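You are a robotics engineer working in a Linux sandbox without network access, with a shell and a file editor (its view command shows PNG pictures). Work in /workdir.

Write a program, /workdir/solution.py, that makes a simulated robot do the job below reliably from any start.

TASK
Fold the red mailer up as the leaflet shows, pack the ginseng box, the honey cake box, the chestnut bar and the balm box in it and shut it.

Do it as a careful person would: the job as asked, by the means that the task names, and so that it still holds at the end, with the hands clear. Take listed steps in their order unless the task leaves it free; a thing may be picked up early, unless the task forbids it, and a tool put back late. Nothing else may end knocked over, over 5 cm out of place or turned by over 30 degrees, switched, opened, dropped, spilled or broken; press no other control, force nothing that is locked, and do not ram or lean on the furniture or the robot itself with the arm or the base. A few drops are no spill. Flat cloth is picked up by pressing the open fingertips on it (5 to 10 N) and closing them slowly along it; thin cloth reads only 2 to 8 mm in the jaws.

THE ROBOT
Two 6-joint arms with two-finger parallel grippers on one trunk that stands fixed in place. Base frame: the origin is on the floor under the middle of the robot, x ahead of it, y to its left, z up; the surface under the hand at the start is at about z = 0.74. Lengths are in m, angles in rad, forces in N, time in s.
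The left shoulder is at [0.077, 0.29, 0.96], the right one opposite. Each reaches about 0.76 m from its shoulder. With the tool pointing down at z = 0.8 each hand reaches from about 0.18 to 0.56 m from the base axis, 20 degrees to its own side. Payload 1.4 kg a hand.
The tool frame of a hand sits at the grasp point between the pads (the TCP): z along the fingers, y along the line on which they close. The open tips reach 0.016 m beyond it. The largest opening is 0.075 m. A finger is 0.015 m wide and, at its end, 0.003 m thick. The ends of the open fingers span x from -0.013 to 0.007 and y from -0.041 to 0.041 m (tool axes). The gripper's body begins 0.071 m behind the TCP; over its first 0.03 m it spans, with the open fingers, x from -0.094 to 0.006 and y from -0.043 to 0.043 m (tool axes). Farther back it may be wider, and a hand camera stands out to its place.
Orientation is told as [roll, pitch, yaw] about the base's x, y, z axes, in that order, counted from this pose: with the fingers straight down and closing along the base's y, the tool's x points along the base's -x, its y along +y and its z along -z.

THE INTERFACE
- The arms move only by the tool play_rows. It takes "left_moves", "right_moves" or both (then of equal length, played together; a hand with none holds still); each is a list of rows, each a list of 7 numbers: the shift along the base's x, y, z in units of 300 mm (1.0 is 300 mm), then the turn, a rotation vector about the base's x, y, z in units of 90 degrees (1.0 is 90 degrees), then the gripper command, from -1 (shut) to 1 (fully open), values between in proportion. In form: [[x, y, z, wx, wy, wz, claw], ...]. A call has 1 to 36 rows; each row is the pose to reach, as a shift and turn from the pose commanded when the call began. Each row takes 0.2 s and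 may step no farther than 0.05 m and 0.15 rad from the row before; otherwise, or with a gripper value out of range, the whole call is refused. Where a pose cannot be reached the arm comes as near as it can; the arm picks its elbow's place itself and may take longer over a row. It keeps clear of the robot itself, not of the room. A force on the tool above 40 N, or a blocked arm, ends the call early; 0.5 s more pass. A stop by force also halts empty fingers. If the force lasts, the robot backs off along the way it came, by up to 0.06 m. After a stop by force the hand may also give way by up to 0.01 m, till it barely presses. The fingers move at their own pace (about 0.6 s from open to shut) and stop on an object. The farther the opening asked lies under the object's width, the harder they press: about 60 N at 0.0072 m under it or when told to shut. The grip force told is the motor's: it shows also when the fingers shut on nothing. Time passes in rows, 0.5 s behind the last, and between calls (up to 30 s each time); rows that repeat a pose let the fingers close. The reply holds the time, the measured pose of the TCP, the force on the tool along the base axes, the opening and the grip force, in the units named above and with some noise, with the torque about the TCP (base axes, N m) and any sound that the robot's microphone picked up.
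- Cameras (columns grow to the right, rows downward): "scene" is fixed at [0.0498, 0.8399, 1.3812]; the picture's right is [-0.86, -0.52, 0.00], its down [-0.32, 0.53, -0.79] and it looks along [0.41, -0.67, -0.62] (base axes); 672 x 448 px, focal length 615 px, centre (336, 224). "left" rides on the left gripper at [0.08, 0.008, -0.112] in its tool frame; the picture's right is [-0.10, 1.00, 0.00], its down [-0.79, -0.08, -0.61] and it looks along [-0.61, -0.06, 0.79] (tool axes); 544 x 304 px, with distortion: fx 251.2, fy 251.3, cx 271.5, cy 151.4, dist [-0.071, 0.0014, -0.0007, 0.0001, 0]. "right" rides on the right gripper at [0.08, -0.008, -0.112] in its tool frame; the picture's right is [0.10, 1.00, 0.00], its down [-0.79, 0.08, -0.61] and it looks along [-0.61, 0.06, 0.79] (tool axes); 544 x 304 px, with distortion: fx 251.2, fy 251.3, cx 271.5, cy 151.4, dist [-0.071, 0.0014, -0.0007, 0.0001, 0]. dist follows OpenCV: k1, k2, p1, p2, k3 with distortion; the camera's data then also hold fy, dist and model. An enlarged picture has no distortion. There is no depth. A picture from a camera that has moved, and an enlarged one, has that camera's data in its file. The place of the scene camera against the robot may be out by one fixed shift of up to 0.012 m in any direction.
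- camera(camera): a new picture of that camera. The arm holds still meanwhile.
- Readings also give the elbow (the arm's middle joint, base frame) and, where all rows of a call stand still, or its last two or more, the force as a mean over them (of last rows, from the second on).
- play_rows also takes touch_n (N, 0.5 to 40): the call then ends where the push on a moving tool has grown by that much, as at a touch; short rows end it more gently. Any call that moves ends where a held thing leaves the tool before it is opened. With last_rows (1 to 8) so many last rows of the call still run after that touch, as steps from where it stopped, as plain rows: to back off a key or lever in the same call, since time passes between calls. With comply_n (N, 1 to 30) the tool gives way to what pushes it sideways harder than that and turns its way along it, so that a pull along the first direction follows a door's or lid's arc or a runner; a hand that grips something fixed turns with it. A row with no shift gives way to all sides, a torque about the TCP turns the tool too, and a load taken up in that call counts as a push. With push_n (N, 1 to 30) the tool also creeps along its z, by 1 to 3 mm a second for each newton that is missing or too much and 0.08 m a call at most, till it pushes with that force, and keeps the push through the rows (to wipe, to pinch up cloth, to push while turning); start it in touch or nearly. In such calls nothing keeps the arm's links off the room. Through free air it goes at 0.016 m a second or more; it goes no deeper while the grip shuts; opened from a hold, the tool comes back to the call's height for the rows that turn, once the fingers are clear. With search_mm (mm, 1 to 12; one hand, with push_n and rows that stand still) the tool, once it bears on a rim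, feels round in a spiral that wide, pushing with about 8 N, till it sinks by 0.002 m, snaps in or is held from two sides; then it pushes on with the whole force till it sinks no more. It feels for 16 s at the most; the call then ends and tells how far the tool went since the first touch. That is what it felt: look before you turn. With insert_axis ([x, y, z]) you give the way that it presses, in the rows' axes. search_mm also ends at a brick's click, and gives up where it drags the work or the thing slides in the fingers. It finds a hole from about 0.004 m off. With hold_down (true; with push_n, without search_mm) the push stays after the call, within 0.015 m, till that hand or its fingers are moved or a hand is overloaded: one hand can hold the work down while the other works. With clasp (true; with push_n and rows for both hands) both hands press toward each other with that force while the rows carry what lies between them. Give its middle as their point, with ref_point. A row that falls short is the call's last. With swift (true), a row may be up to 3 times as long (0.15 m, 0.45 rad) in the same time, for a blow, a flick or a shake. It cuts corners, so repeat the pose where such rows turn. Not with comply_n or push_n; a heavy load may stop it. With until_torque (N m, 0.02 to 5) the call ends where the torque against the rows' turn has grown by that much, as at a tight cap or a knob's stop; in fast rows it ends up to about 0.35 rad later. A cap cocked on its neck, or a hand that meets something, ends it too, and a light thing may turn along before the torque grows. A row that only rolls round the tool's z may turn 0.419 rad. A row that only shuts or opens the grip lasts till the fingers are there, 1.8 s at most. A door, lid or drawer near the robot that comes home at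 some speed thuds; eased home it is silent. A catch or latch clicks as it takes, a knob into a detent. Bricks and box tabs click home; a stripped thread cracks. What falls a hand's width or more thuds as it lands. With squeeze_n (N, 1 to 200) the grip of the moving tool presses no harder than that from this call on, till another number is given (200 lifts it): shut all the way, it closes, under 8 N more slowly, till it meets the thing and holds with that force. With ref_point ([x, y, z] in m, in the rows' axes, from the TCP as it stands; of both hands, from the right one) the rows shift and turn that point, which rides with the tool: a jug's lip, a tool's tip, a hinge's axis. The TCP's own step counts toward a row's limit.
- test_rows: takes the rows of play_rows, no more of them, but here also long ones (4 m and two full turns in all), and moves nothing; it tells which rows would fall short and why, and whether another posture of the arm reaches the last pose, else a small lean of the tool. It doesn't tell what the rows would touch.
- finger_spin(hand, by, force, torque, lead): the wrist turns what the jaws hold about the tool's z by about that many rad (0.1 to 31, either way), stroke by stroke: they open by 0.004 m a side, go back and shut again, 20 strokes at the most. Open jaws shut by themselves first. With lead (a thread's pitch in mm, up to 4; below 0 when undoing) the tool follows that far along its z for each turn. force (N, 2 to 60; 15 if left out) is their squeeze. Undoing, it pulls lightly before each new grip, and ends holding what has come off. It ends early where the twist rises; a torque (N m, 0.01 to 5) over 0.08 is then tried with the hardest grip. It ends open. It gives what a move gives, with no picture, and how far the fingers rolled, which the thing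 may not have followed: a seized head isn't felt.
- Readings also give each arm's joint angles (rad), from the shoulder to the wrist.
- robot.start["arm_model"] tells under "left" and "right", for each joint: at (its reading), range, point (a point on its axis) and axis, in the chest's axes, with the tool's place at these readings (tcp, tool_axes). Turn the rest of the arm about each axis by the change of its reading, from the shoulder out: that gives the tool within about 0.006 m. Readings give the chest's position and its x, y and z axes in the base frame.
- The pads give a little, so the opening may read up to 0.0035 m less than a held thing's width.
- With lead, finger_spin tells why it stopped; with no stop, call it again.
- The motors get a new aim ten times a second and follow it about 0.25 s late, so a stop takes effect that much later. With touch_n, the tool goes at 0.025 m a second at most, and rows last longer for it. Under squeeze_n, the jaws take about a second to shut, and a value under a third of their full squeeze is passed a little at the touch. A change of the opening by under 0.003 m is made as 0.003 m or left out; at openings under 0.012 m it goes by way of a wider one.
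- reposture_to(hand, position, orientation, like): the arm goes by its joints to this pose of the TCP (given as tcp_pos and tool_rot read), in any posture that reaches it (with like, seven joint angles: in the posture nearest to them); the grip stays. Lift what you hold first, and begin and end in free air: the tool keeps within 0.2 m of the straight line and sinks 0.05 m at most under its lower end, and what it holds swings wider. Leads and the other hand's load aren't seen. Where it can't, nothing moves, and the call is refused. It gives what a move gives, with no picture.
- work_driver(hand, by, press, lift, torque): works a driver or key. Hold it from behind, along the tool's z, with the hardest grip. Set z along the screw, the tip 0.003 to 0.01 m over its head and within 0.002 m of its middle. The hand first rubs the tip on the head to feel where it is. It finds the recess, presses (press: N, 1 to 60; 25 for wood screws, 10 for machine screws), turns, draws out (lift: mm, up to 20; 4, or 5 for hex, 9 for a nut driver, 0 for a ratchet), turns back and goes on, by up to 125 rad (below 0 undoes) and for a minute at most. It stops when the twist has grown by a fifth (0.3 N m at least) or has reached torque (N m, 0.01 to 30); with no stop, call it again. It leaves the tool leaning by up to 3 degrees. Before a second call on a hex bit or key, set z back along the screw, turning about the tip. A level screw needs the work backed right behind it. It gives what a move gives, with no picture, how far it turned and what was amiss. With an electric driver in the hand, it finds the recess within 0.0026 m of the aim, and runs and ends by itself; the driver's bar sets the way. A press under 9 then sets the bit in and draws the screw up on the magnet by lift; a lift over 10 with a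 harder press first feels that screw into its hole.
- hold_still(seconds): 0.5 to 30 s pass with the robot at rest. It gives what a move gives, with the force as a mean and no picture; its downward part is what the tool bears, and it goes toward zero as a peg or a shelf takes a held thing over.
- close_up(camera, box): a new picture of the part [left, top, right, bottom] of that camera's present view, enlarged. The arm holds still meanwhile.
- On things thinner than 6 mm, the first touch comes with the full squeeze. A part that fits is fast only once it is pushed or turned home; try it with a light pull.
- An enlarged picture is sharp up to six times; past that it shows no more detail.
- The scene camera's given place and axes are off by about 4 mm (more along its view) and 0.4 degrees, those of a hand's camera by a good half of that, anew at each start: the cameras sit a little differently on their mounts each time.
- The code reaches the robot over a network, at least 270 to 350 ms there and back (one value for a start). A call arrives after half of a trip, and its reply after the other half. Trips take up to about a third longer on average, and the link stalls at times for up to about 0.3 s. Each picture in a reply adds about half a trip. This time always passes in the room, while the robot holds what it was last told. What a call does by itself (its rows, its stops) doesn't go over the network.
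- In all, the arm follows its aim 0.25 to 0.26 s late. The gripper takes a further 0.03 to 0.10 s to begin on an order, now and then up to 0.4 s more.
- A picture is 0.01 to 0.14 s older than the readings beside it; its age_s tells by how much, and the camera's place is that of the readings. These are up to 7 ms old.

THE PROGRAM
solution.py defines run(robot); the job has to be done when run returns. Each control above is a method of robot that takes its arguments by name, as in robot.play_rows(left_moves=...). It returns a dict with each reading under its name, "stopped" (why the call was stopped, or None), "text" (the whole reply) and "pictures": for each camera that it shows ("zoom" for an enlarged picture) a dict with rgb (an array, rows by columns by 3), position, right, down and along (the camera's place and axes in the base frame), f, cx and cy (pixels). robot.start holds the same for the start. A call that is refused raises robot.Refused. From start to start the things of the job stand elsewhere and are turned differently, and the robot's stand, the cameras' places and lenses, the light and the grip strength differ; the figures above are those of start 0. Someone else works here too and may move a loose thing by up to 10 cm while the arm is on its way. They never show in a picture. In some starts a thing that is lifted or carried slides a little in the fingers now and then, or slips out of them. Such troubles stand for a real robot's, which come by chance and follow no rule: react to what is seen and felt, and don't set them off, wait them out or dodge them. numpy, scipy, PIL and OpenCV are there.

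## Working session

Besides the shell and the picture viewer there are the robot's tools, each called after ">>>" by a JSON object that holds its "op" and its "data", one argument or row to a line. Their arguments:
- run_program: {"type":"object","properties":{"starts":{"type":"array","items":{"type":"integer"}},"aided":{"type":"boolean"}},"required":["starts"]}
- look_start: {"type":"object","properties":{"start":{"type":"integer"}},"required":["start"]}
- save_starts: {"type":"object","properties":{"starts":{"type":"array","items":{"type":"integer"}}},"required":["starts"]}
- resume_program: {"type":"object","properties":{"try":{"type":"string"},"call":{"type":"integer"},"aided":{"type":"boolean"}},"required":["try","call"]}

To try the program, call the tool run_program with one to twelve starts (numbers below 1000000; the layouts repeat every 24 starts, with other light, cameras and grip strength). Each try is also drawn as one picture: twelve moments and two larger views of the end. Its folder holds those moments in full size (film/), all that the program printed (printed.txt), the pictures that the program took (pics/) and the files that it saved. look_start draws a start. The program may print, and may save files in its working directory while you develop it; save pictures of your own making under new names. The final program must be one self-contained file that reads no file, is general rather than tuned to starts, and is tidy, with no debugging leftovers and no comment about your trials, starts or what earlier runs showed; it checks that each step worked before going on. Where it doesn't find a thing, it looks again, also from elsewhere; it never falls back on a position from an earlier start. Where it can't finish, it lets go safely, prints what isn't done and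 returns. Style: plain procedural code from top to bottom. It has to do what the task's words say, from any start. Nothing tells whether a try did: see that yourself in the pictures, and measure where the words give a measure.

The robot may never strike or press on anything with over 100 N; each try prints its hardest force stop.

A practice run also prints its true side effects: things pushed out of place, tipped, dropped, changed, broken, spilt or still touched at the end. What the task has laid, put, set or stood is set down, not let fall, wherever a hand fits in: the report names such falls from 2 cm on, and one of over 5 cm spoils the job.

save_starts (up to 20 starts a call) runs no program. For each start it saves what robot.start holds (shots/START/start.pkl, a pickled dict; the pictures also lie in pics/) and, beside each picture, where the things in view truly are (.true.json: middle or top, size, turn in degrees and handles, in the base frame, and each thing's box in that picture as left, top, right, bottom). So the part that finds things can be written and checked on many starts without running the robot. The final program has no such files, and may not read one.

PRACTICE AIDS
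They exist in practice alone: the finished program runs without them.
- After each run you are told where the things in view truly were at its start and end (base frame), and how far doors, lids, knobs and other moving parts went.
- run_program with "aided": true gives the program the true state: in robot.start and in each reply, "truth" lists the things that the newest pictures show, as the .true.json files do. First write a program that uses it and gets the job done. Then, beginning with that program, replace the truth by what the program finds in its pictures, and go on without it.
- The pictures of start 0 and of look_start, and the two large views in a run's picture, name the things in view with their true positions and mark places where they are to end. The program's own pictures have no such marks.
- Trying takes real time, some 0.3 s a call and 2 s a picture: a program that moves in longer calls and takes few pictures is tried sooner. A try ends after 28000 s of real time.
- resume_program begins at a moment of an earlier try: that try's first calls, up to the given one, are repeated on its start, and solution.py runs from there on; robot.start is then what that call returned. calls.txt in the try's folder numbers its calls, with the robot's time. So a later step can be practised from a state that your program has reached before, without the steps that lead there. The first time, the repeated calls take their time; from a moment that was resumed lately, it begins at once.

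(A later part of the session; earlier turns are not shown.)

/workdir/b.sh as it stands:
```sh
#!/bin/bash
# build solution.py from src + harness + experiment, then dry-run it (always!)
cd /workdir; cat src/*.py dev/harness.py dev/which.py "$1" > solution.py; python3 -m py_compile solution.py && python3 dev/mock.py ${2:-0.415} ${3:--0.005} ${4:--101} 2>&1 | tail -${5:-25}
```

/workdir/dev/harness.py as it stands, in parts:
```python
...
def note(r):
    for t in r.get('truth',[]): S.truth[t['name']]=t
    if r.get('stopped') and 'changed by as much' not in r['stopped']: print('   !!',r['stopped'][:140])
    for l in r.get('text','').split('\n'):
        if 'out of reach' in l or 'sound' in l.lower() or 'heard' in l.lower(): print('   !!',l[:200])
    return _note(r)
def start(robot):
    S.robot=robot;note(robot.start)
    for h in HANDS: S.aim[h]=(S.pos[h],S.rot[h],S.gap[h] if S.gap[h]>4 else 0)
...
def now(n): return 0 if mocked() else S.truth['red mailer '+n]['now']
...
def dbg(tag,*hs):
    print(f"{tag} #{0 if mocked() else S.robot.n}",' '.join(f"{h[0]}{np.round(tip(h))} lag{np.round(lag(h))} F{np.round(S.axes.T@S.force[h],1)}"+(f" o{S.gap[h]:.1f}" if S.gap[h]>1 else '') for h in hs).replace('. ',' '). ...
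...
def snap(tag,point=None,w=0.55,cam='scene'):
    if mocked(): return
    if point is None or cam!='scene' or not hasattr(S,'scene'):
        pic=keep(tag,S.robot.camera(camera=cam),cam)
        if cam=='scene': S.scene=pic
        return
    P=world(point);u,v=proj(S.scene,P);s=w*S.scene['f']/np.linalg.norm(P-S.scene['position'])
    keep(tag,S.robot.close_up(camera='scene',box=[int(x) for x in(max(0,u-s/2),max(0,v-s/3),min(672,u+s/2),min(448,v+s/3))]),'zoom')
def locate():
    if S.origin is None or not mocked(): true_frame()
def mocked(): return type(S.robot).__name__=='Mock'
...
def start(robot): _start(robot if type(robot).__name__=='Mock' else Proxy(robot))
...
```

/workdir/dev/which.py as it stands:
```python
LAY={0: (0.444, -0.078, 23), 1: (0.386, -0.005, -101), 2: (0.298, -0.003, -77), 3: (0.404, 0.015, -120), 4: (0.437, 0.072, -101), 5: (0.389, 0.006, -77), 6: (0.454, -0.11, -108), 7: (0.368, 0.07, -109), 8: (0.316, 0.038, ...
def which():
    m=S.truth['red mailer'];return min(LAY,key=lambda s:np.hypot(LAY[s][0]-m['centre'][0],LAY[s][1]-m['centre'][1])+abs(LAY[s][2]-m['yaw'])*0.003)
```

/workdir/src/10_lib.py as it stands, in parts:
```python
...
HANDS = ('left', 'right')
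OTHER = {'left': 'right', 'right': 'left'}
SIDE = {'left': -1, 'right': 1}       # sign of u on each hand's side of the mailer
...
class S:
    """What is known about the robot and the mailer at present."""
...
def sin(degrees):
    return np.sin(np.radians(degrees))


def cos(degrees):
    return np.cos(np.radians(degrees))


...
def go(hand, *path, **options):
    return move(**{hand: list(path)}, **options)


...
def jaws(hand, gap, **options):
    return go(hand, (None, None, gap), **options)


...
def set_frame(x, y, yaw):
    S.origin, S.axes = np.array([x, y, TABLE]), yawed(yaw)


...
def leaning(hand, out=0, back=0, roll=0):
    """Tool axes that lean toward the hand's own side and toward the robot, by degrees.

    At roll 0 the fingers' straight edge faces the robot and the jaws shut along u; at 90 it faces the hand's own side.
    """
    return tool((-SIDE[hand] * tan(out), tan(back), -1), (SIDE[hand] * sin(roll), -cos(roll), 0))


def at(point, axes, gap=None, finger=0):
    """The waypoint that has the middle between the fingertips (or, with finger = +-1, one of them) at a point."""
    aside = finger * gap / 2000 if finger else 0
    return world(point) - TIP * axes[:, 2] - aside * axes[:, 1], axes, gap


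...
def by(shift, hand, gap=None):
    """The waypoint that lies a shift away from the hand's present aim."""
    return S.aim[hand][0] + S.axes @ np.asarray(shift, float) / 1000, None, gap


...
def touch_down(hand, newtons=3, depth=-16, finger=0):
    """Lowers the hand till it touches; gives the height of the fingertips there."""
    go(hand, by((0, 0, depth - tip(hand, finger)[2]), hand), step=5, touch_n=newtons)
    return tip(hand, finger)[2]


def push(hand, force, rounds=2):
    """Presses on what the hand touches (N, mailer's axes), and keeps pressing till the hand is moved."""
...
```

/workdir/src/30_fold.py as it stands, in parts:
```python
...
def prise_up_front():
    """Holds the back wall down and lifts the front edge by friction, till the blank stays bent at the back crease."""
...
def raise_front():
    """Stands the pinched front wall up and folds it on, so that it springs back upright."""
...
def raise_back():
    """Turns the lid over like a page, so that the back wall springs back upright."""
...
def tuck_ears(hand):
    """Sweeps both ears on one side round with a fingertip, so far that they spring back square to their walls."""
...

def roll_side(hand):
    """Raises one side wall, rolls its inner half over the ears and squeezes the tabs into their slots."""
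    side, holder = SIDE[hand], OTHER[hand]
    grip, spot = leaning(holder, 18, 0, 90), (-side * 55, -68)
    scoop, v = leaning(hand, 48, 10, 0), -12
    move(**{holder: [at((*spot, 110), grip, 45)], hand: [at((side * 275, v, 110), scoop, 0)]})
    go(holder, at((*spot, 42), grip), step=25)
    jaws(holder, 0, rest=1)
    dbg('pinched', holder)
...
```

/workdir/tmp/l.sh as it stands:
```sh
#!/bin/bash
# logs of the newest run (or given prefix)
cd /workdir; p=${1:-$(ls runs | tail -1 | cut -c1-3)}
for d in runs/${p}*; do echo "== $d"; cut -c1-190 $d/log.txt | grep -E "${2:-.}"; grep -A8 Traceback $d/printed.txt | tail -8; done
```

```bash
cd /workdir && tmp/l.sh 041
```

```text
== runs/041_start9
resumed (np.float64(0.00020000000000003348), '/workdir/runs/039_start9/rec.idx', 65)
walls #66  lbe=-9 lwt=1 rlw=1 |M[0. 0. 1.] -101
   !! left hand out of reach, approached as far as the arm can: row 3 (row 3: joint 4 at its end (1 is at the shoulder); short by 0.01 m and 0.017 rad)
behind #71 l[-193  76  72] lag[0 0 0] F[ 1.5 -2.7 0.1] bw=86 fw=82 lbe=-9 lwt=1 rbe=-9 |M[0. 0. 1.] -101
   !! left hand out of reach, approached as far as the arm can: row 4 (row 4: joint 4 at its end (1 is at the shoulder); short by 0.009 m and 0.035 rad)
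120 #72 l[-177  76  50] lag[0 0 0] F[-0.4 0.2 0.1] bw=86 fw=82 lbe=-9 lwt=1 rbe=-9 |M[0. 0. 1.] -101
   !! stopped in row 12 (right hand): the force on the tool passed its limit at 40 N (the readings are from after the stop); the commanded pose is
ear #73 l[-116  54  44] lag[0 0 0] F[-0  0.2 0 ] bw=101 fw=81 lbe=-13 llw=47 rbe=-9 |M[32.  0.  2.] -97
rest #75 l[-132  25  20] lag[-2 4 1] F[ 0.3 -1.2 -0.6] bw=85 fw=81 lbe=-12 llw=49 |M[39.  0.  1.] -97
behind #76 l[-142 -96  21] lag[-4 2 0] F[-0.2 -1.1 0.1] bw=85 fw=81 rbe=-9 |M[38.  0.  1.] -97
120 #77 l[-85 -26 20] lag[-2 3 1] F[-0.2 -1.4 0 ] bw=85 fw=81 lbe=-12 llw=49 |M[38.  0.  1.] -97
ear #80 l[-64 -43 20] lag[-2 3 1] F[-0.3 0.8 0.5] bw=85 fw=81 lbe=-12 rbe=-9 |M[38.  0.  1.] -97
rest #82 l[-132 -33  20] lag[-3 4 1] F[ 1.4 0.9 -0.2] bw=85 fw=81 lbe=-12 rbe=-9 |M[37.  1.  1.] -97
behind #90 r[149 93 21] lag[-2 -1 0] F[-0.1 -0.5 0.7] lbe=-12 rbe=-9 rlw=1 |M[0. 0. 1.] -97
120 #91 r[90 20 20] lag[-2 2 1] F[-0.1 1.3 -0.8] lbe=-12 rbe=112 |M[0. 0. 2.] -97
ear #94 r[64 44 21] lag[-1 1 0] F[ 1.1 -1.3 1 ] bw=78 lbe=-12 rbe=147 rlw=1 |M[0. 0. 2.] -97
rest #96 r[134 29 21] lag[-0 -1 -0] F[-0.4 -2  0.4] lbe=-12 rbe=88 |M[0. 0. 2.] -97
behind #97 r[147 -94 21] lag[-1 -0 0] F[-0.4 -0.5 1 ] lbe=-12 llw=49 |M[0. 0. 2.] -97
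120 #98 r[ 89 -21 19] lag[-2 -1 2] F[ 0.2 -1  0.9] fw=80 lbe=-12 rbe=88 rfe=113 |M[0. 0. 1.] -97
ear #101 r[ 63 -43 20] lag[ 0 -2 1] F[0.2 0.1 0.5] fw=76 lbe=-12 rbe=88 rfe=151 |M[-1. -0.  1.] -97
rest #103 r[134 -29 21] lag[-0 1 -0] F[-0.3 0.8 -0.5] lbe=-12 rbe=88 rfe=90 |M[-1. -0.  1.] -97
ears #106  lbe=-12 llw=49 rbe=88 rfe=90 rlw=1 |M[-1. -0.  1.] -97
```

```bash
cd /workdir
python3 - <<'E'
s=open('dev/harness.py').read()
s=s.replace("'sound' in l.lower() or 'heard' in l.lower()","any(w in l.lower() for w in('sound','heard','click','microph'))")
open('dev/harness.py','w').write(s)
s=open('src/30_fold.py').read()
i=s.index("def roll_side")
s=s[:i]+'''def front_grip(hand, z, gap=None):
    return at((SIDE[hand] * 55, -68, z), leaning(hand, 18, 0, 90), gap)


def pinch_front(hand):
    go(hand, front_grip(hand, 115, 50))
    go(hand, front_grip(hand, 42), step=25)
    jaws(hand, 0, rest=1)


def let_go_front(hand):
    go(hand, (S.pos[hand], S.rot[hand], None), (None, None, 30), rest=1)
    go(hand, by((0, 0, 75), hand))


def shift_box(hand, x, y, yaw):
    """Slides the mailer to another place by its front wall."""
    pinch_front(hand)
    set_frame(x, y, yaw)
    go(hand, front_grip(hand, 44), step=15, swing=0.08, rest=1)
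    let_go_front(hand)


def roll_side(hand):
    """Raises one side wall, rolls its inner half over the ears and squeezes the tabs into their slots."""
    side, holder = SIDE[hand], OTHER[hand]
    scoop, v = leaning(hand, 48, 10, 0), -15
    go(hand, at((side * 275, -30, 110), scoop, 0))
    pinch_front(holder)
    dbg('pinched', holder)
    go(holder, front_grip(holder, 105), step=15)
    go(hand, at((side * 275, -30, 24), scoop), at((side * 217, -30, 16), scoop), step=25)
    dbg('under', *HANDS)
    go(holder, front_grip(holder, 52), step=15)
    touch_down(holder, 4, depth=20)
    push(holder, (0, 0, -14))
    dbg('down', *HANDS)

    def raised(angle, out, radius=110, behind=6):
        point = (side * (108.3 + radius * cos(angle) + behind * sin(angle)), v, radius * sin(angle) - behind * cos(angle))
        return at(point, leaning(hand, out, 10 + angle / 6, 0))

    def rolled(angle, out, radius=46, behind=6):
        point = (side * (108.3 - radius * sin(angle) + behind * cos(angle)), v, 64.5 + radius * cos(angle) + behind * sin(angle))
        return at(point, leaning(hand, out, 25, 0))

    def astride(inner, gap, z):
        return at((side * (inner + gap / 2), v, z), leaning(hand, 0, 25, 0), gap)

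    go(hand, *[raised(angle, 48 - angle / 4) for angle in (15, 30, 45, 60, 75, 90)], step=15)
    dbg('raised', hand)
    go(hand, *[rolled(angle, 22 - angle / 4) for angle in (10, 30, 50, 68, 82)], step=12)
    dbg('rolled', hand)
    for variant in range(4):
        go(hand, astride(62, 62, 74), step=8, rest=2)
        dbg('astride', hand)
        go(hand, astride(62, 58, 58), astride(63, 52, 44), astride(72, 42, 32), astride(84, 29, 25), step=6, rest=1)
        dbg('deep', hand)
        level = touch_down(hand, 5)
        dbg('touched', hand)
        go(hand, astride(84, 29, level + 4), step=6, squeeze_n=(200, 200, 20, 200)[variant])
        go(hand, astride(105, 0, level + (9, 22, 9, 4)[variant]), step=(4, 4, 4, 2)[variant], rest=3)
        dbg('squeezed', hand)
        snap('squeezed', (side * 90, 0, 40), 0.25)
        go(hand, by((0, 0, (-9, -22, -9, -5)[variant]), hand), step=4, rest=2)
        dbg('pressed', hand)
        go(hand, astride(87, 36, level + 12), rest=2, squeeze_n=200)
        dbg('opened', hand)
        if mocked() or now(hand + ' inner wall') + now(hand + ' wall top') > 172:
            break
        go(hand, astride(72, 42, 32), astride(63, 52, 44), astride(62, 58, 58), step=12)
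    go(hand, astride(87, 36, 110), step=25)
    dbg('off', hand)
    let_go_front(holder)
'''
open('src/30_fold.py','w').write(s)
E
cat > dev/r7.py <<'E'
def run(robot):
    start(robot);locate()
    prise_up_front();raise_front()
    if not mocked() and now('front wall')<45: return
    raise_back();locate();snap('walls');dbg('walls')
    shift_box('left',.376,0,-88);locate();dbg('shifted')
    tuck_ears('left');tuck_ears('right');snap('ears',(0,0,40),.4);dbg('ears');locate()
    roll_side('right');locate();dbg('right')
    roll_side('left');snap('left',(0,0,40),.4);dbg('left')
E
./b.sh dev/r7.py
```

```text
(0.415, -0.005, -101.0)
  rolled: arms=6(12)
  rolled: arms=4(21)
  time 386
```

```bash
cd /workdir && sed -i 's/return at((SIDE\[hand\] \* 55, -68, z), leaning(hand, 18, 0, 90), gap)/return at((SIDE[hand] * 62, -68, z), leaning(hand, 21, 0, 90), gap)/' src/30_fold.py && ./b.sh dev/r7.py
```

```text
(0.415, -0.005, -101.0)
  time 386
```

>>> {"op": "resume_program", "data": {
  "try": "runs/039_start9",
  "call": 65,
  "aided": true
}}

```text
start 9: the program ran to its end; ended at 480 s after 159 calls; force stops 17, the hardest at 66 N; side effects: new year box left inner is still touched; picture: runs/042_start9/film.png
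truly, at the start (base frame, m): red mailer middle [0.415, -0.005, 0.741], turned -101.0 degrees; ginseng box middle [0.297, 0.29, 0.749], turned 129.0 degrees; red mailer inside top [0.419, -0.006, 0.743], turned -101.0 degrees; honey cake box middle [0.5, 0.316, 0.749], turned 163.0 degrees; chestnut bar middle [0.397, -0.38, 0.748], turned -159.0 degrees; balm box middle [0.519, -0.28, 0.749], turned -86.0 degrees; red mailer left front ear middle [0.345, 0.145, 0.741], turned to -0.0 degrees (shut 90.0, open 0.0); red mailer left wall top middle [0.448, 0.166, 0.741], turned to 0.0 degrees (shut 90.0, open 0.0); red mailer left outer wall middle [0.441, 0.132, 0.741], turned to 0.0 degrees (shut 90.0, open 0.0); red mailer left inner wall middle [0.454, 0.2, 0.741], turned to 0.0 degrees (shut 90.0, open 0.0); red mailer right front ear middle [0.295, -0.12, 0.741], turned to -0.0 degrees (shut 90.0, open 0.0); red mailer right wall top middle [0.382, -0.177, 0.741], turned to 0.0 degrees (shut 90.0, open 0.0); red mailer right outer wall middle [0.389, -0.143, 0.741], turned to 0.0 degrees (shut 90.0, open 0.0); red mailer right inner wall middle [0.376, -0.211, 0.741], turned to 0.0 degrees (shut 90.0, open 0.0); red mailer front wall middle [0.319, 0.013, 0.741], turned to 0.0 degrees (shut 90.0, open 0.0); red mailer left back ear middle [0.535, 0.109, 0.741], turned to 0.0 degrees (shut 90.0, open 0.0)
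truly, at the end (base frame, m): red mailer middle [0.403, 0.014, 0.741], turned -85.0 degrees; ginseng box middle [0.292, 0.297, 0.749], turned 126.0 degrees; red mailer inside top [0.407, 0.014, 0.743], turned -85.0 degrees; honey cake box middle [0.5, 0.316, 0.749], turned 163.0 degrees; chestnut bar middle [0.397, -0.38, 0.748], turned -159.0 degrees; balm box middle [0.519, -0.28, 0.749], turned -86.0 degrees; red mailer left inner wall middle [0.395, 0.112, 0.828], turned to 45.0 degrees (shut 90.0, open 0.0); red mailer left wall top middle [0.393, 0.137, 0.806], turned to 23.5 degrees (shut 90.0, open 0.0); red mailer left front ear middle [0.354, 0.113, 0.775], turned to 94.3 degrees (shut 90.0, open 0.0); red mailer left outer wall middle [0.394, 0.13, 0.772], turned to 75.2 degrees (shut 90.0, open 0.0); red mailer right front ear middle [0.37, -0.091, 0.775], turned to 96.1 degrees (shut 90.0, open 0.0); red mailer left back ear middle [0.446, 0.126, 0.781], turned to 82.6 degrees (shut 90.0, open 0.0); red mailer right inner wall middle [0.415, -0.136, 0.822], turned to 38.9 degrees (shut 90.0, open 0.0); red mailer front wall middle [0.333, 0.008, 0.773], turned to 82.8 degrees (shut 90.0, open 0.0); red mailer right wall top middle [0.415, -0.141, 0.789], turned to 17.3 degrees (shut 90.0, open 0.0); red mailer right outer wall middle [0.413, -0.117, 0.764], turned to 44.6 degrees (shut 90.0, open 0.0)
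truly, parts that move: red mailer left front ear turns from 90 (shut) to 0 (open) degrees: -0 at the start, -0.8 to 158.3 on the way, 94.3 at the end; red mailer left wall top turns from 90 (shut) to 0 (open) degrees: 0 at the start, 0 to 34.6 on the way, 23.5 at the end; red mailer left outer wall turns from 90 (shut) to 0 (open) degrees: 0 at the start, 0 to 91.4 on the way, 75.2 at the end; red mailer left inner wall turns from 90 (shut) to 0 (open) degrees: 0 at the start, 0 to 67.6 on the way, 45 at the end; red mailer right front ear turns from 90 (shut) to 0 (open) degrees: -0 at the start, -0.8 to 161.7 on the way, 96.1 at the end; red mailer right wall top turns from 90 (shut) to 0 (open) degrees: 0 at the start, 0 to 33.4 on the way, 17.3 at the end; red mailer right outer wall turns from 90 (shut) to 0 (open) degrees: 0 at the start, 0 to 91.7 on the way, 44.6 at the end; red mailer right inner wall turns from 90 (shut) to 0 (open) degrees: 0 at the start, 0 to 73.4 on the way, 38.9 at the end
```

```bash
cd /workdir && tmp/l.sh 042
```

```text
== runs/042_start9
resumed (np.float64(0.00020000000000003348), '/workdir/runs/041_start9/rec.idx', 65)
walls #66  lbe=-9 lwt=1 rlw=1 |M[0. 0. 1.] -101
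shifted #72  fw=82 rlw=1 |M[0. 0. 1.] -86
behind #78 l[-148  94  21] lag[ 0 -2 -0] F[ 1.2 -1.5 1.1] bw=81 fw=82 lbe=-9 rbe=-9 |M[0. 0. 1.] -86
120 #79 l[-88 23 22] lag[ 0 -0 -1] F[ 0  0.3 -0.6] bw=85 fw=82 lbe=20 rbe=-9 |M[4. 7. 1.] -90
ear #82 l[-64 42 23] lag[ 0 -0 -2] F[-1 -0.7 -0.1] bw=85 fw=82 lbe=20 rbe=-9 |M[4. 7. 1.] -90
rest #84 l[-134  29  21] lag[-0 -0 0] F[-0.2 -0.9 0.2] bw=85 fw=82 lbe=20 rbe=-9 |M[4. 7. 1.] -90
behind #85 l[-146 -93  21] lag[ 0 -1 0] F[-1.2 -0.5 1.2] bw=85 fw=82 rbe=-9 |M[4. 7. 1.] -90
120 #86 l[-90 -21 20] lag[ 2 -1 1] F[0.2 0.8 1 ] bw=85 fw=80 lbe=20 lfe=111 rbe=-9 |M[4. 7. 1.] -90
ear #89 l[-63 -43 21] lag[ 2 -2 -0] F[-0.5 -0.6 0.7] bw=83 fw=76 lbe=20 lfe=158 rbe=-9 |M[4. 7. 1.] -90
rest #91 l[-134 -30  19] lag[-1 2 2] F[-0.7 1.5 -0.1] bw=83 fw=76 lbe=20 lfe=94 rbe=-9 |M[4. 7. 1.] -90
behind #98 r[146 92 23] lag[ 1 -0 -2] F[-0.6 -1.8 1.2] fw=76 lbe=20 lfe=94 rbe=-8 rlw=1 |M[0. 0. 1.] -90
120 #99 r[87 21 20] lag[0 2 1] F[-0.9 0.9 -0.2] fw=76 lbe=20 lfe=94 rbe=27 |M[-5.  7.  1.] -86
ear #102 r[63 43 21] lag[ 0 -1 -0] F[ 0.2 -0.2 0.5] bw=84 fw=76 lbe=20 lfe=94 rbe=27 |M[-5.  7.  1.] -86
rest #104 r[135 30 21] lag[-1 -2 -0] F[-0.2 -0.9 0.6] fw=76 lbe=20 lfe=94 rbe=27 |M[-5.  7.  1.] -86
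behind #105 r[146 -93 21] lag[-0 -1 -0] F[-0.4 -0.2 1.4] bw=84 fw=76 lbe=20 lfe=94 |M[-5.  7.  1.] -86
120 #106 r[ 89 -21 19] lag[-2 -1 2] F[ 0.4 -0.5 1 ] bw=84 fw=79 lbe=20 lfe=94 rbe=27 rfe=119 |M[-5.  7.  1.] -86
ear #109 r[ 63 -43 21] lag[-1 -2 -0] F[ 0.7 0.9 -0.8] bw=84 fw=75 lbe=20 lfe=94 rbe=27 rfe=161 |M[-5.  7.  1.] -86
rest #111 r[135 -28 21] lag[-0 -0 -0] F[-0.2 0.7 -0.8] fw=75 lbe=20 lfe=94 rbe=27 rfe=96 |M[-4.  7.  1.] -86
ears #114  fw=75 lbe=20 lfe=94 llw=7 rbe=27 rfe=96 rlw=2 |M[-4.  7.  1.] -86
pinched #118 l[-62 -66 40] lag[ 0 -2 2] F[-0.5 -0.1 -0.3] o2.5 bw=82 fw=92 lbe=20 lfe=94 llw=7 |M[-4.  2.  2.] -84
under #120 l[-62 -66 104] lag[ 0 -2 1] F[ 0.6 0.8 -0.6] o2.5 r[217 -32 13] lag[-0 2 3] F[ 1.3 1.3 -0.8] fw=64 lbe=20 lfe=94 rbe=27 rfe=96 |M[-4. -6. 33.] -84 tilt28
down #124 l[-65 -70 39] lag[-13 -12 -6] F[ 2.1 1.3 10.8] o2.5 r[218 -31 12] lag[-0 0 0] F[-0.8 0.8 -1.7] fw=92 lbe=20 lfe=94 rbe=27 rfe=96 riw=5 row=9 rwt=6 |M[-5.  1.  2.] -84
raised #125 r[117 -17 112] lag[-2 2 -2] F[ 1.5 -0.8 -0.9] fw=92 lbe=20 lfe=94 rbe=80 rfe=96 riw=8 row=77 rwt=12 |M[-7.  3.  1.] -83
rolled #126 r[ 69 -15 82] lag[-5 -0 -5] F[ 3 -3.2 9.9] fw=91 lbe=20 lfe=94 rbe=102 rfe=103 riw=43 row=91 rwt=29 |M[-7.  3.  1.] -83
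astride #127 r[ 98 -16 79] lag[-5 1 -5] F[ 3.6 -3.3 9.8] o61.9 fw=91 lbe=20 lfe=94 rbe=103 rfe=116 riw=50 row=91 rwt=27 |M[-8.  4.  1.] -83
   !! stopped in row 5 (right hand): the force on the tool passed its limit at 46 N (the readings are from after the stop); the commanded pose is 
deep #128 r[ 96 -15 76] lag[0 0 0] F[ 5.4 -4.7 17 ] o56.5 fw=91 lbe=20 lfe=94 rbe=104 rfe=134 riw=57 row=92 rwt=23 |M[-8.  4.  1.] -83
touched #130 r[ 84 -13 76] lag[-0 -0 -0] F[ 2 -1.9 5.1] o28.4 fw=91 lbe=20 lfe=94 rbe=105 rfe=108 riw=56 row=91 rwt=24 |M[-8.  4.  1.] -83
squeezed #132 r[105 -11 84] lag[ 0 -4 1] F[-0.3 0.2 1.9] fw=91 lbe=20 lfe=94 rbe=75 rfe=96 riw=54 row=64 rwt=33 |M[-8.  4.  1.] -83
pressed #134 r[104 -12 80] lag[ 1 -3 -4] F[ 0.4 -4.1 13.1] fw=91 lbe=20 lfe=94 rbe=75 rfe=96 riw=60 row=63 rwt=33 |M[-8.  4.  1.] -83
opened #135 r[107 -13 87] lag[-2 -2 1] F[-0.5 -0.2 0.7] o36.0 fw=91 lbe=20 lfe=94 rbe=83 rfe=96 riw=47 row=77 rwt=30 |M[-8.  4.  1.] -83
   !! stopped in row 5 (right hand): the force on the tool passed its limit at 53 N (the readings are from after the stop); the commanded pose is 
astride #137 r[ 98 -15 73] lag[-5 0 1] F[ 3.7 -2.3 9.6] o61.9 fw=91 lbe=20 lfe=94 rbe=106 rfe=112 riw=67 row=91 rwt=19 |M[-8.  4.  1.] -83
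   !! stopped in row 5 (right hand): the force on the tool passed its limit at 46 N (the readings are from after the stop); the commanded pose is 
deep #138 r[ 97 -14 72] lag[0 0 0] F[ 3.3 -4.3 15.6] o57.6 fw=91 lbe=20 lfe=94 rbe=107 rfe=127 riw=67 row=91 rwt=20 |M[-8.  4.  1.] -83
touched #140 r[ 87 -12 74] lag[-0 0 0] F[ 0.6 -0.4 3.5] o28.8 fw=91 lbe=20 lfe=94 rbe=107 rfe=99 riw=63 row=91 rwt=23 |M[-8.  4.  1.] -83
squeezed #142 r[107 -15 93] lag[-2 0 2] F[-0.5 0.3 0 ] fw=91 lbe=20 lfe=94 rbe=78 rfe=96 riw=49 row=67 rwt=22 |M[-8.  4.  1.] -83
pressed #144 r[107 -16 76] lag[-2 1 -2] F[-0.8 -2.3 9 ] fw=91 lbe=20 lfe=94 rbe=77 rfe=96 riw=70 row=65 rwt=27 |M[-8.  4.  1.] -83
opened #145 r[110 -16 82] lag[-5 1 4] F[ 0.5 -0.1 0.6] o36.0 fw=91 lbe=19 lfe=94 rbe=84 rfe=96 riw=56 row=78 rwt=26 |M[-8.  4.  1.] -83
   !! stopped in row 5 (right hand): the force on the tool passed its limit at 61 N (the readings are from after the stop); the commanded pose is 
astride #147 r[102 -18 73] lag[-9 3 1] F[ 5.8 -4.1 10.7] o61.2 fw=91 lbe=19 lfe=94 rbe=109 rfe=120 riw=64 row=91 rwt=23 |M[-9.  4.  1.] -83
   !! stopped in row 5 (right hand): the force on the tool passed its limit at 50 N (the readings are from after the stop); the commanded pose is 
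deep #148 r[101 -18 72] lag[0 0 0] F[ 3.4 -4.1 15.7] o56.9 fw=91 lbe=19 lfe=94 rbe=109 rfe=124 riw=65 row=91 rwt=23 |M[-9.  5.  2.] -83
touched #150 r[ 89 -16 72] lag[-0 -0 -0] F[ 0.9 -0.6 4.3] o28.8 fw=91 lbe=19 lfe=94 rbe=109 rfe=100 riw=64 row=91 rwt=24 |M[-9.  5.  1.] -83
squeezed #152 r[106 -14 80] lag[-1 -1 1] F[-0.8 1.1 0.7] fw=91 lbe=19 lfe=94 rbe=78 rfe=96 riw=63 row=66 rwt=28 |M[-9.  5.  1.] -83
pressed #154 r[106 -15 75] lag[-1 -0 -2] F[ 1.3 -2.6 11.5] fw=91 lbe=19 lfe=94 rbe=77 rfe=96 riw=68 row=64 rwt=30 |M[-9.  5.  1.] -83
opened #155 r[107 -16 82] lag[-2 1 3] F[-1  0.2 -0.5] o36.0 fw=91 lbe=19 lfe=94 rbe=84 rfe=96 riw=56 row=79 rwt=26 |M[-9.  5.  1.] -83
   !! stopped in row 4 (right hand): the force on the tool passed its limit at 50 N (the readings are from after the stop); the commanded pose is 
astride #157 r[102 -18 73] lag[-9 3 1] F[ 4.3 -3.6 12.6] o61.6 fw=91 lbe=19 lfe=94 rbe=105 rfe=117 riw=66 row=91 rwt=20 |M[-9.  5.  1.] -83
   !! stopped in row 5 (right hand): the force on the tool passed its limit at 49 N (the readings are from after the stop); the commanded pose is 
deep #158 r[101 -17 72] lag[0 0 0] F[ 4.4 -3.9 15.5] o58.0 fw=91 lbe=19 lfe=94 rbe=106 rfe=123 riw=67 row=91 rwt=21 |M[-9.  5.  1.] -83
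touched #160 r[ 89 -15 72] lag[-0 -0 0] F[ 1.5 -2.2 5.1] o29.2 fw=91 lbe=19 lfe=94 rbe=106 rfe=102 riw=65 row=91 rwt=22 |M[-9.  5.  1.] -83
squeezed #162 r[105 -13 77] lag[-0 -2 -0] F[ 0.9 -0.4 1.4] fw=91 lbe=19 lfe=94 rbe=78 rfe=96 riw=68 row=65 rwt=30 |M[-9.  5.  1.] -83
pressed #164 r[105 -14 74] lag[-0 -1 -3] F[ 0.9 -1.9 8.2] fw=91 lbe=19 lfe=94 rbe=77 rfe=96 riw=69 row=64 rwt=30 |M[-9.  5.  1.] -83
opened #165 r[107 -15 83] lag[-2 -0 2] F[-0.5 0.3 1.1] o36.0 fw=91 lbe=19 lfe=94 rbe=85 rfe=96 riw=54 row=80 rwt=26 |M[-9.  5.  1.] -83
   !! stopped in row 5 (right hand): the force on the tool passed its limit at 62 N (the readings are from after the stop); the commanded pose is 
off #167 r[106 -14 109] lag[-1 -1 1] F[ 0.6 -0.1 0 ] o35.6 fw=91 lbe=19 lfe=94 rbe=81 rfe=96 riw=46 row=71 rwt=20 |M[-9.  5.  1.] -83
right #169  fw=83 lfe=94 rbe=80 rfe=96 riw=46 rlw=2 row=71 rwt=20 |M[0. 0. 1.] -83
pinched #173 r[ 66 -65 43] lag[-4 -3 -1] F[0.4 0.5 0.8] o2.5 bw=66 fw=88 lfe=94 rbe=68 rfe=96 riw=39 row=49 rwt=17 |M[-7.  2.  2.] -84
under #175 l[-224 -31  11] lag[7 1 5] F[-3.2 -0.2 -1.1] r[ 70 -69 104] lag[-8 1 1] F[ 1.5 -0.2 0.5] o2.5 fw=66 lbe=19 lfe=94 low=2 rfe=96 riw=39 row=49 rwt=17 |M[ 2. -7. 33.] -85 tilt24
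down #178 l[-225 -31  10] lag[ 0 -0 0] F[-1.1 0 -0.8] r[ 66 -68 42] lag[ 5 -3 -5] F[ 1.7 0.3 12.4] o2.5 fw=89 lfe=94 liw=8 low=10 lwt=8 rbe=68 rfe=96 riw=39 row=48 rwt=17 |M[-5.  1.  2.] -85
raised #179 l[-115 -17 108] lag[1 2 2] F[-2.8 -1.1 -0.1] fw=89 lbe=82 lfe=94 liw=7 low=79 lwt=17 rfe=96 riw=39 row=48 rwt=17 |M[-4.  2.  1.] -86
rolled #180 l[-73 -17 84] lag[ 9 2 -7] F[-4.9 -6 21 ] fw=88 lbe=104 lfe=112 liw=40 low=91 lwt=33 rfe=96 riw=39 row=48 rwt=17 |M[-4.  2.  1.] -86
astride #181 l[-103 -19  83] lag[10 4 -9] F[-5.7 -4.9 24.2] o60.8 fw=88 lbe=106 lfe=130 liw=47 low=91 lwt=30 rfe=96 riw=39 row=48 rwt=17 |M[-4.  2.  1.] -86
   !! stopped in row 4 (left hand): the force on the tool passed its limit at 46 N (the readings are from after the stop); the commanded pose is n
deep #182 l[-104 -19  83] lag[0 0 0] F[-3.5 -3.8 18.3] o60.1 fw=88 lbe=106 lfe=121 liw=50 low=91 lwt=29 rfe=96 riw=39 row=48 rwt=17 |M[-4.  2.  1.] -86
touched #184 l[-99 -17 86] lag[-0 0 -0] F[0.7 0.8 3.5] o29.2 fw=89 lbe=97 lfe=94 liw=48 low=83 lwt=34 rfe=96 riw=39 row=48 rwt=17 |M[-4.  2.  1.] -86
squeezed #186 l[-106 -17  92] lag[1 2 2] F[0.3 1.2 1 ] fw=89 lbe=80 lfe=94 liw=37 low=72 lwt=32 rfe=96 riw=39 row=48 rwt=17 |M[-4.  2.  1.] -86
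pressed #188 l[-110 -19  83] lag[5 4 2] F[-1.1 0  3 ] fw=89 lbe=84 lfe=94 liw=32 low=80 lwt=28 rfe=96 riw=39 row=48 rwt=17 |M[-4.  2.  1.] -86
opened #189 l[-111 -20  94] lag[6 5 4] F[-0.9 0.4 -1.2] o36.0 fw=89 lbe=90 lfe=94 liw=29 low=87 lwt=23 rfe=96 riw=39 row=47 rwt=17 |M[-4.  2.  2.] -86
   !! stopped in row 5 (left hand): the force on the tool passed its limit at 66 N (the readings are from after the stop); the commanded pose is n
   !! stopped in row 5 (left hand): the force on the tool passed its limit at 43 N (the readings are from after the stop); the commanded pose is n
astride #191 l[-116 -20  84] lag[0 0 0] F[-2.4 -2.7 15.8] o62.3 fw=89 lbe=97 lfe=100 liw=63 low=91 lwt=16 rfe=96 riw=39 row=46 rwt=17 |M[-4.  2.  2.] -86
   !! stopped in row 5 (left hand): the force on the tool passed its limit at 46 N (the readings are from after the stop); the commanded pose is n
deep #192 l[-114 -20  83] lag[0 0 0] F[-2.9 -2.5 18.3] o58.7 fw=89 lbe=99 lfe=101 liw=64 low=91 lwt=17 rfe=96 riw=39 row=46 rwt=17 |M[-4.  2.  2.] -86
touched #194 l[-103 -18  83] lag[ 0 -0 0] F[-0.9 -1  5.1] o28.8 fw=89 lbe=95 lfe=94 liw=58 low=88 lwt=23 rfe=96 riw=39 row=46 rwt=17 |M[-4.  2.  1.] -86
squeezed #196 l[-109 -16 102] lag[4 1 3] F[ 0  0.4 -0.4] fw=89 lbe=78 lfe=94 liw=40 low=68 lwt=22 rfe=96 riw=39 row=46 rwt=17 |M[-4.  2.  1.] -86
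pressed #198 l[-109 -16  83] lag[4 1 0] F[-0.2 -0.4 2.6] fw=89 lbe=78 lfe=94 liw=58 low=67 lwt=33 rfe=96 riw=39 row=46 rwt=17 |M[-4.  2.  1.] -86
opened #199 l[-110 -17  92] lag[5 2 3] F[-0.7 -0  0.4] o36.0 fw=89 lbe=86 lfe=94 liw=45 low=82 lwt=26 rfe=96 riw=39 row=46 rwt=17 |M[-4.  2.  1.] -86
   !! stopped in row 5 (left hand): the force on the tool passed its limit at 46 N (the readings are from after the stop); the commanded pose is n
astride #201 l[-108 -20  75] lag[15 5 -1] F[-7.4 -6 29.4] o60.8 fw=88 lbe=103 lfe=122 liw=68 low=91 lwt=18 rfe=96 riw=39 row=45 rwt=17 |M[-4.  2.  1.] -86
   !! stopped in row 3 (left hand): the force on the tool passed its limit at 46 N (the readings are from after the stop); the commanded pose is n
deep #202 l[-108 -19  80] lag[0 0 0] F[-1.3 -2 17.1] o60.5 fw=88 lbe=104 lfe=113 liw=64 low=91 lwt=21 rfe=96 riw=39 row=45 rwt=17 |M[-4.  2.  1.] -86
touched #204 l[-94 -17 80] lag[ 0 -0 -0] F[-1.3 -2.2 5.3] o29.2 fw=89 lbe=104 lfe=97 liw=61 low=91 lwt=24 rfe=96 riw=39 row=45 rwt=17 |M[-4.  2.  1.] -86
squeezed #206 l[-108 -16  88] lag[3 1 2] F[-1.2 -1.6 1.4] o8.6 fw=89 lbe=81 lfe=94 liw=52 low=72 lwt=29 rfe=96 riw=39 row=45 rwt=17 |M[-4.  2.  1.] -86
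pressed #208 l[-108 -15  80] lag[ 3 -0 0] F[-0.5 -0.7 6 ] o1.1 fw=89 lbe=78 lfe=94 liw=62 low=67 lwt=34 rfe=96 riw=39 row=45 rwt=17 |M[-4.  2.  1.] -86
opened #209 l[-111 -16  90] lag[6 1 3] F[ 0.3 -0.4 -0.3] o36.0 fw=89 lbe=85 lfe=94 liw=49 low=80 lwt=28 rfe=96 riw=39 row=45 rwt=17 |M[-4.  2.  1.] -86
   !! stopped in row 5 (left hand): the force on the tool passed its limit at 53 N (the readings are from after the stop); the commanded pose is n
astride #211 l[-107 -20  77] lag[14 5 -3] F[-7.3 -5.2 27.2] o61.6 fw=88 lbe=104 lfe=118 liw=67 low=91 lwt=19 rfe=96 riw=39 row=45 rwt=17 |M[-4.  2.  1.] -86
   !! stopped in row 3 (left hand): the force on the tool passed its limit at 48 N (the readings are from after the stop); the commanded pose is n
deep #212 l[-106 -19  80] lag[0 0 0] F[-3.2 -2.2 16.5] o58.0 fw=88 lbe=104 lfe=113 liw=66 low=91 lwt=21 rfe=96 riw=39 row=45 rwt=17 |M[-4.  3.  2.] -86
touched #214 l[-93 -16 80] lag[ 0 -0 -0] F[-1.1 -1.4 4.6] o28.8 fw=88 lbe=105 lfe=98 liw=62 low=91 lwt=24 rfe=96 riw=39 row=45 rwt=17 |M[-4.  3.  1.] -86
squeezed #216 l[-107 -15  83] lag[ 2 -0 2] F[0.1 0.9 2.7] fw=88 lbe=78 lfe=94 liw=61 low=66 lwt=33 rfe=96 riw=39 row=45 rwt=17 |M[-4.  3.  1.] -86
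pressed #218 l[-108 -15  80] lag[ 3 -0 -1] F[-1.7 -2.4 7.3] fw=88 lbe=77 lfe=94 liw=63 low=65 lwt=35 rfe=96 riw=39 row=45 rwt=17 |M[-4.  3.  1.] -86
opened #219 l[-109 -16  89] lag[4 1 3] F[-1.1 -0.4 1.3] o36.0 fw=88 lbe=85 lfe=94 liw=49 low=81 lwt=28 rfe=96 riw=39 row=45 rwt=17 |M[-4.  3.  2.] -86
   !! stopped in row 5 (left hand): the force on the tool passed its limit at 57 N (the readings are from after the stop); the commanded pose is n
off #221 l[-109 -17 102] lag[4 2 8] F[ 0.4 0.1 -0.1] o36.4 fw=88 lbe=83 lfe=94 liw=44 low=77 lwt=23 rfe=96 riw=39 row=45 rwt=17 |M[-4.  3.  1.] -86
left #224  fw=83 lbe=83 lfe=94 liw=45 low=75 lwt=24 rfe=96 riw=39 row=45 rwt=17 |M[-3.  3.  1.] -85
```

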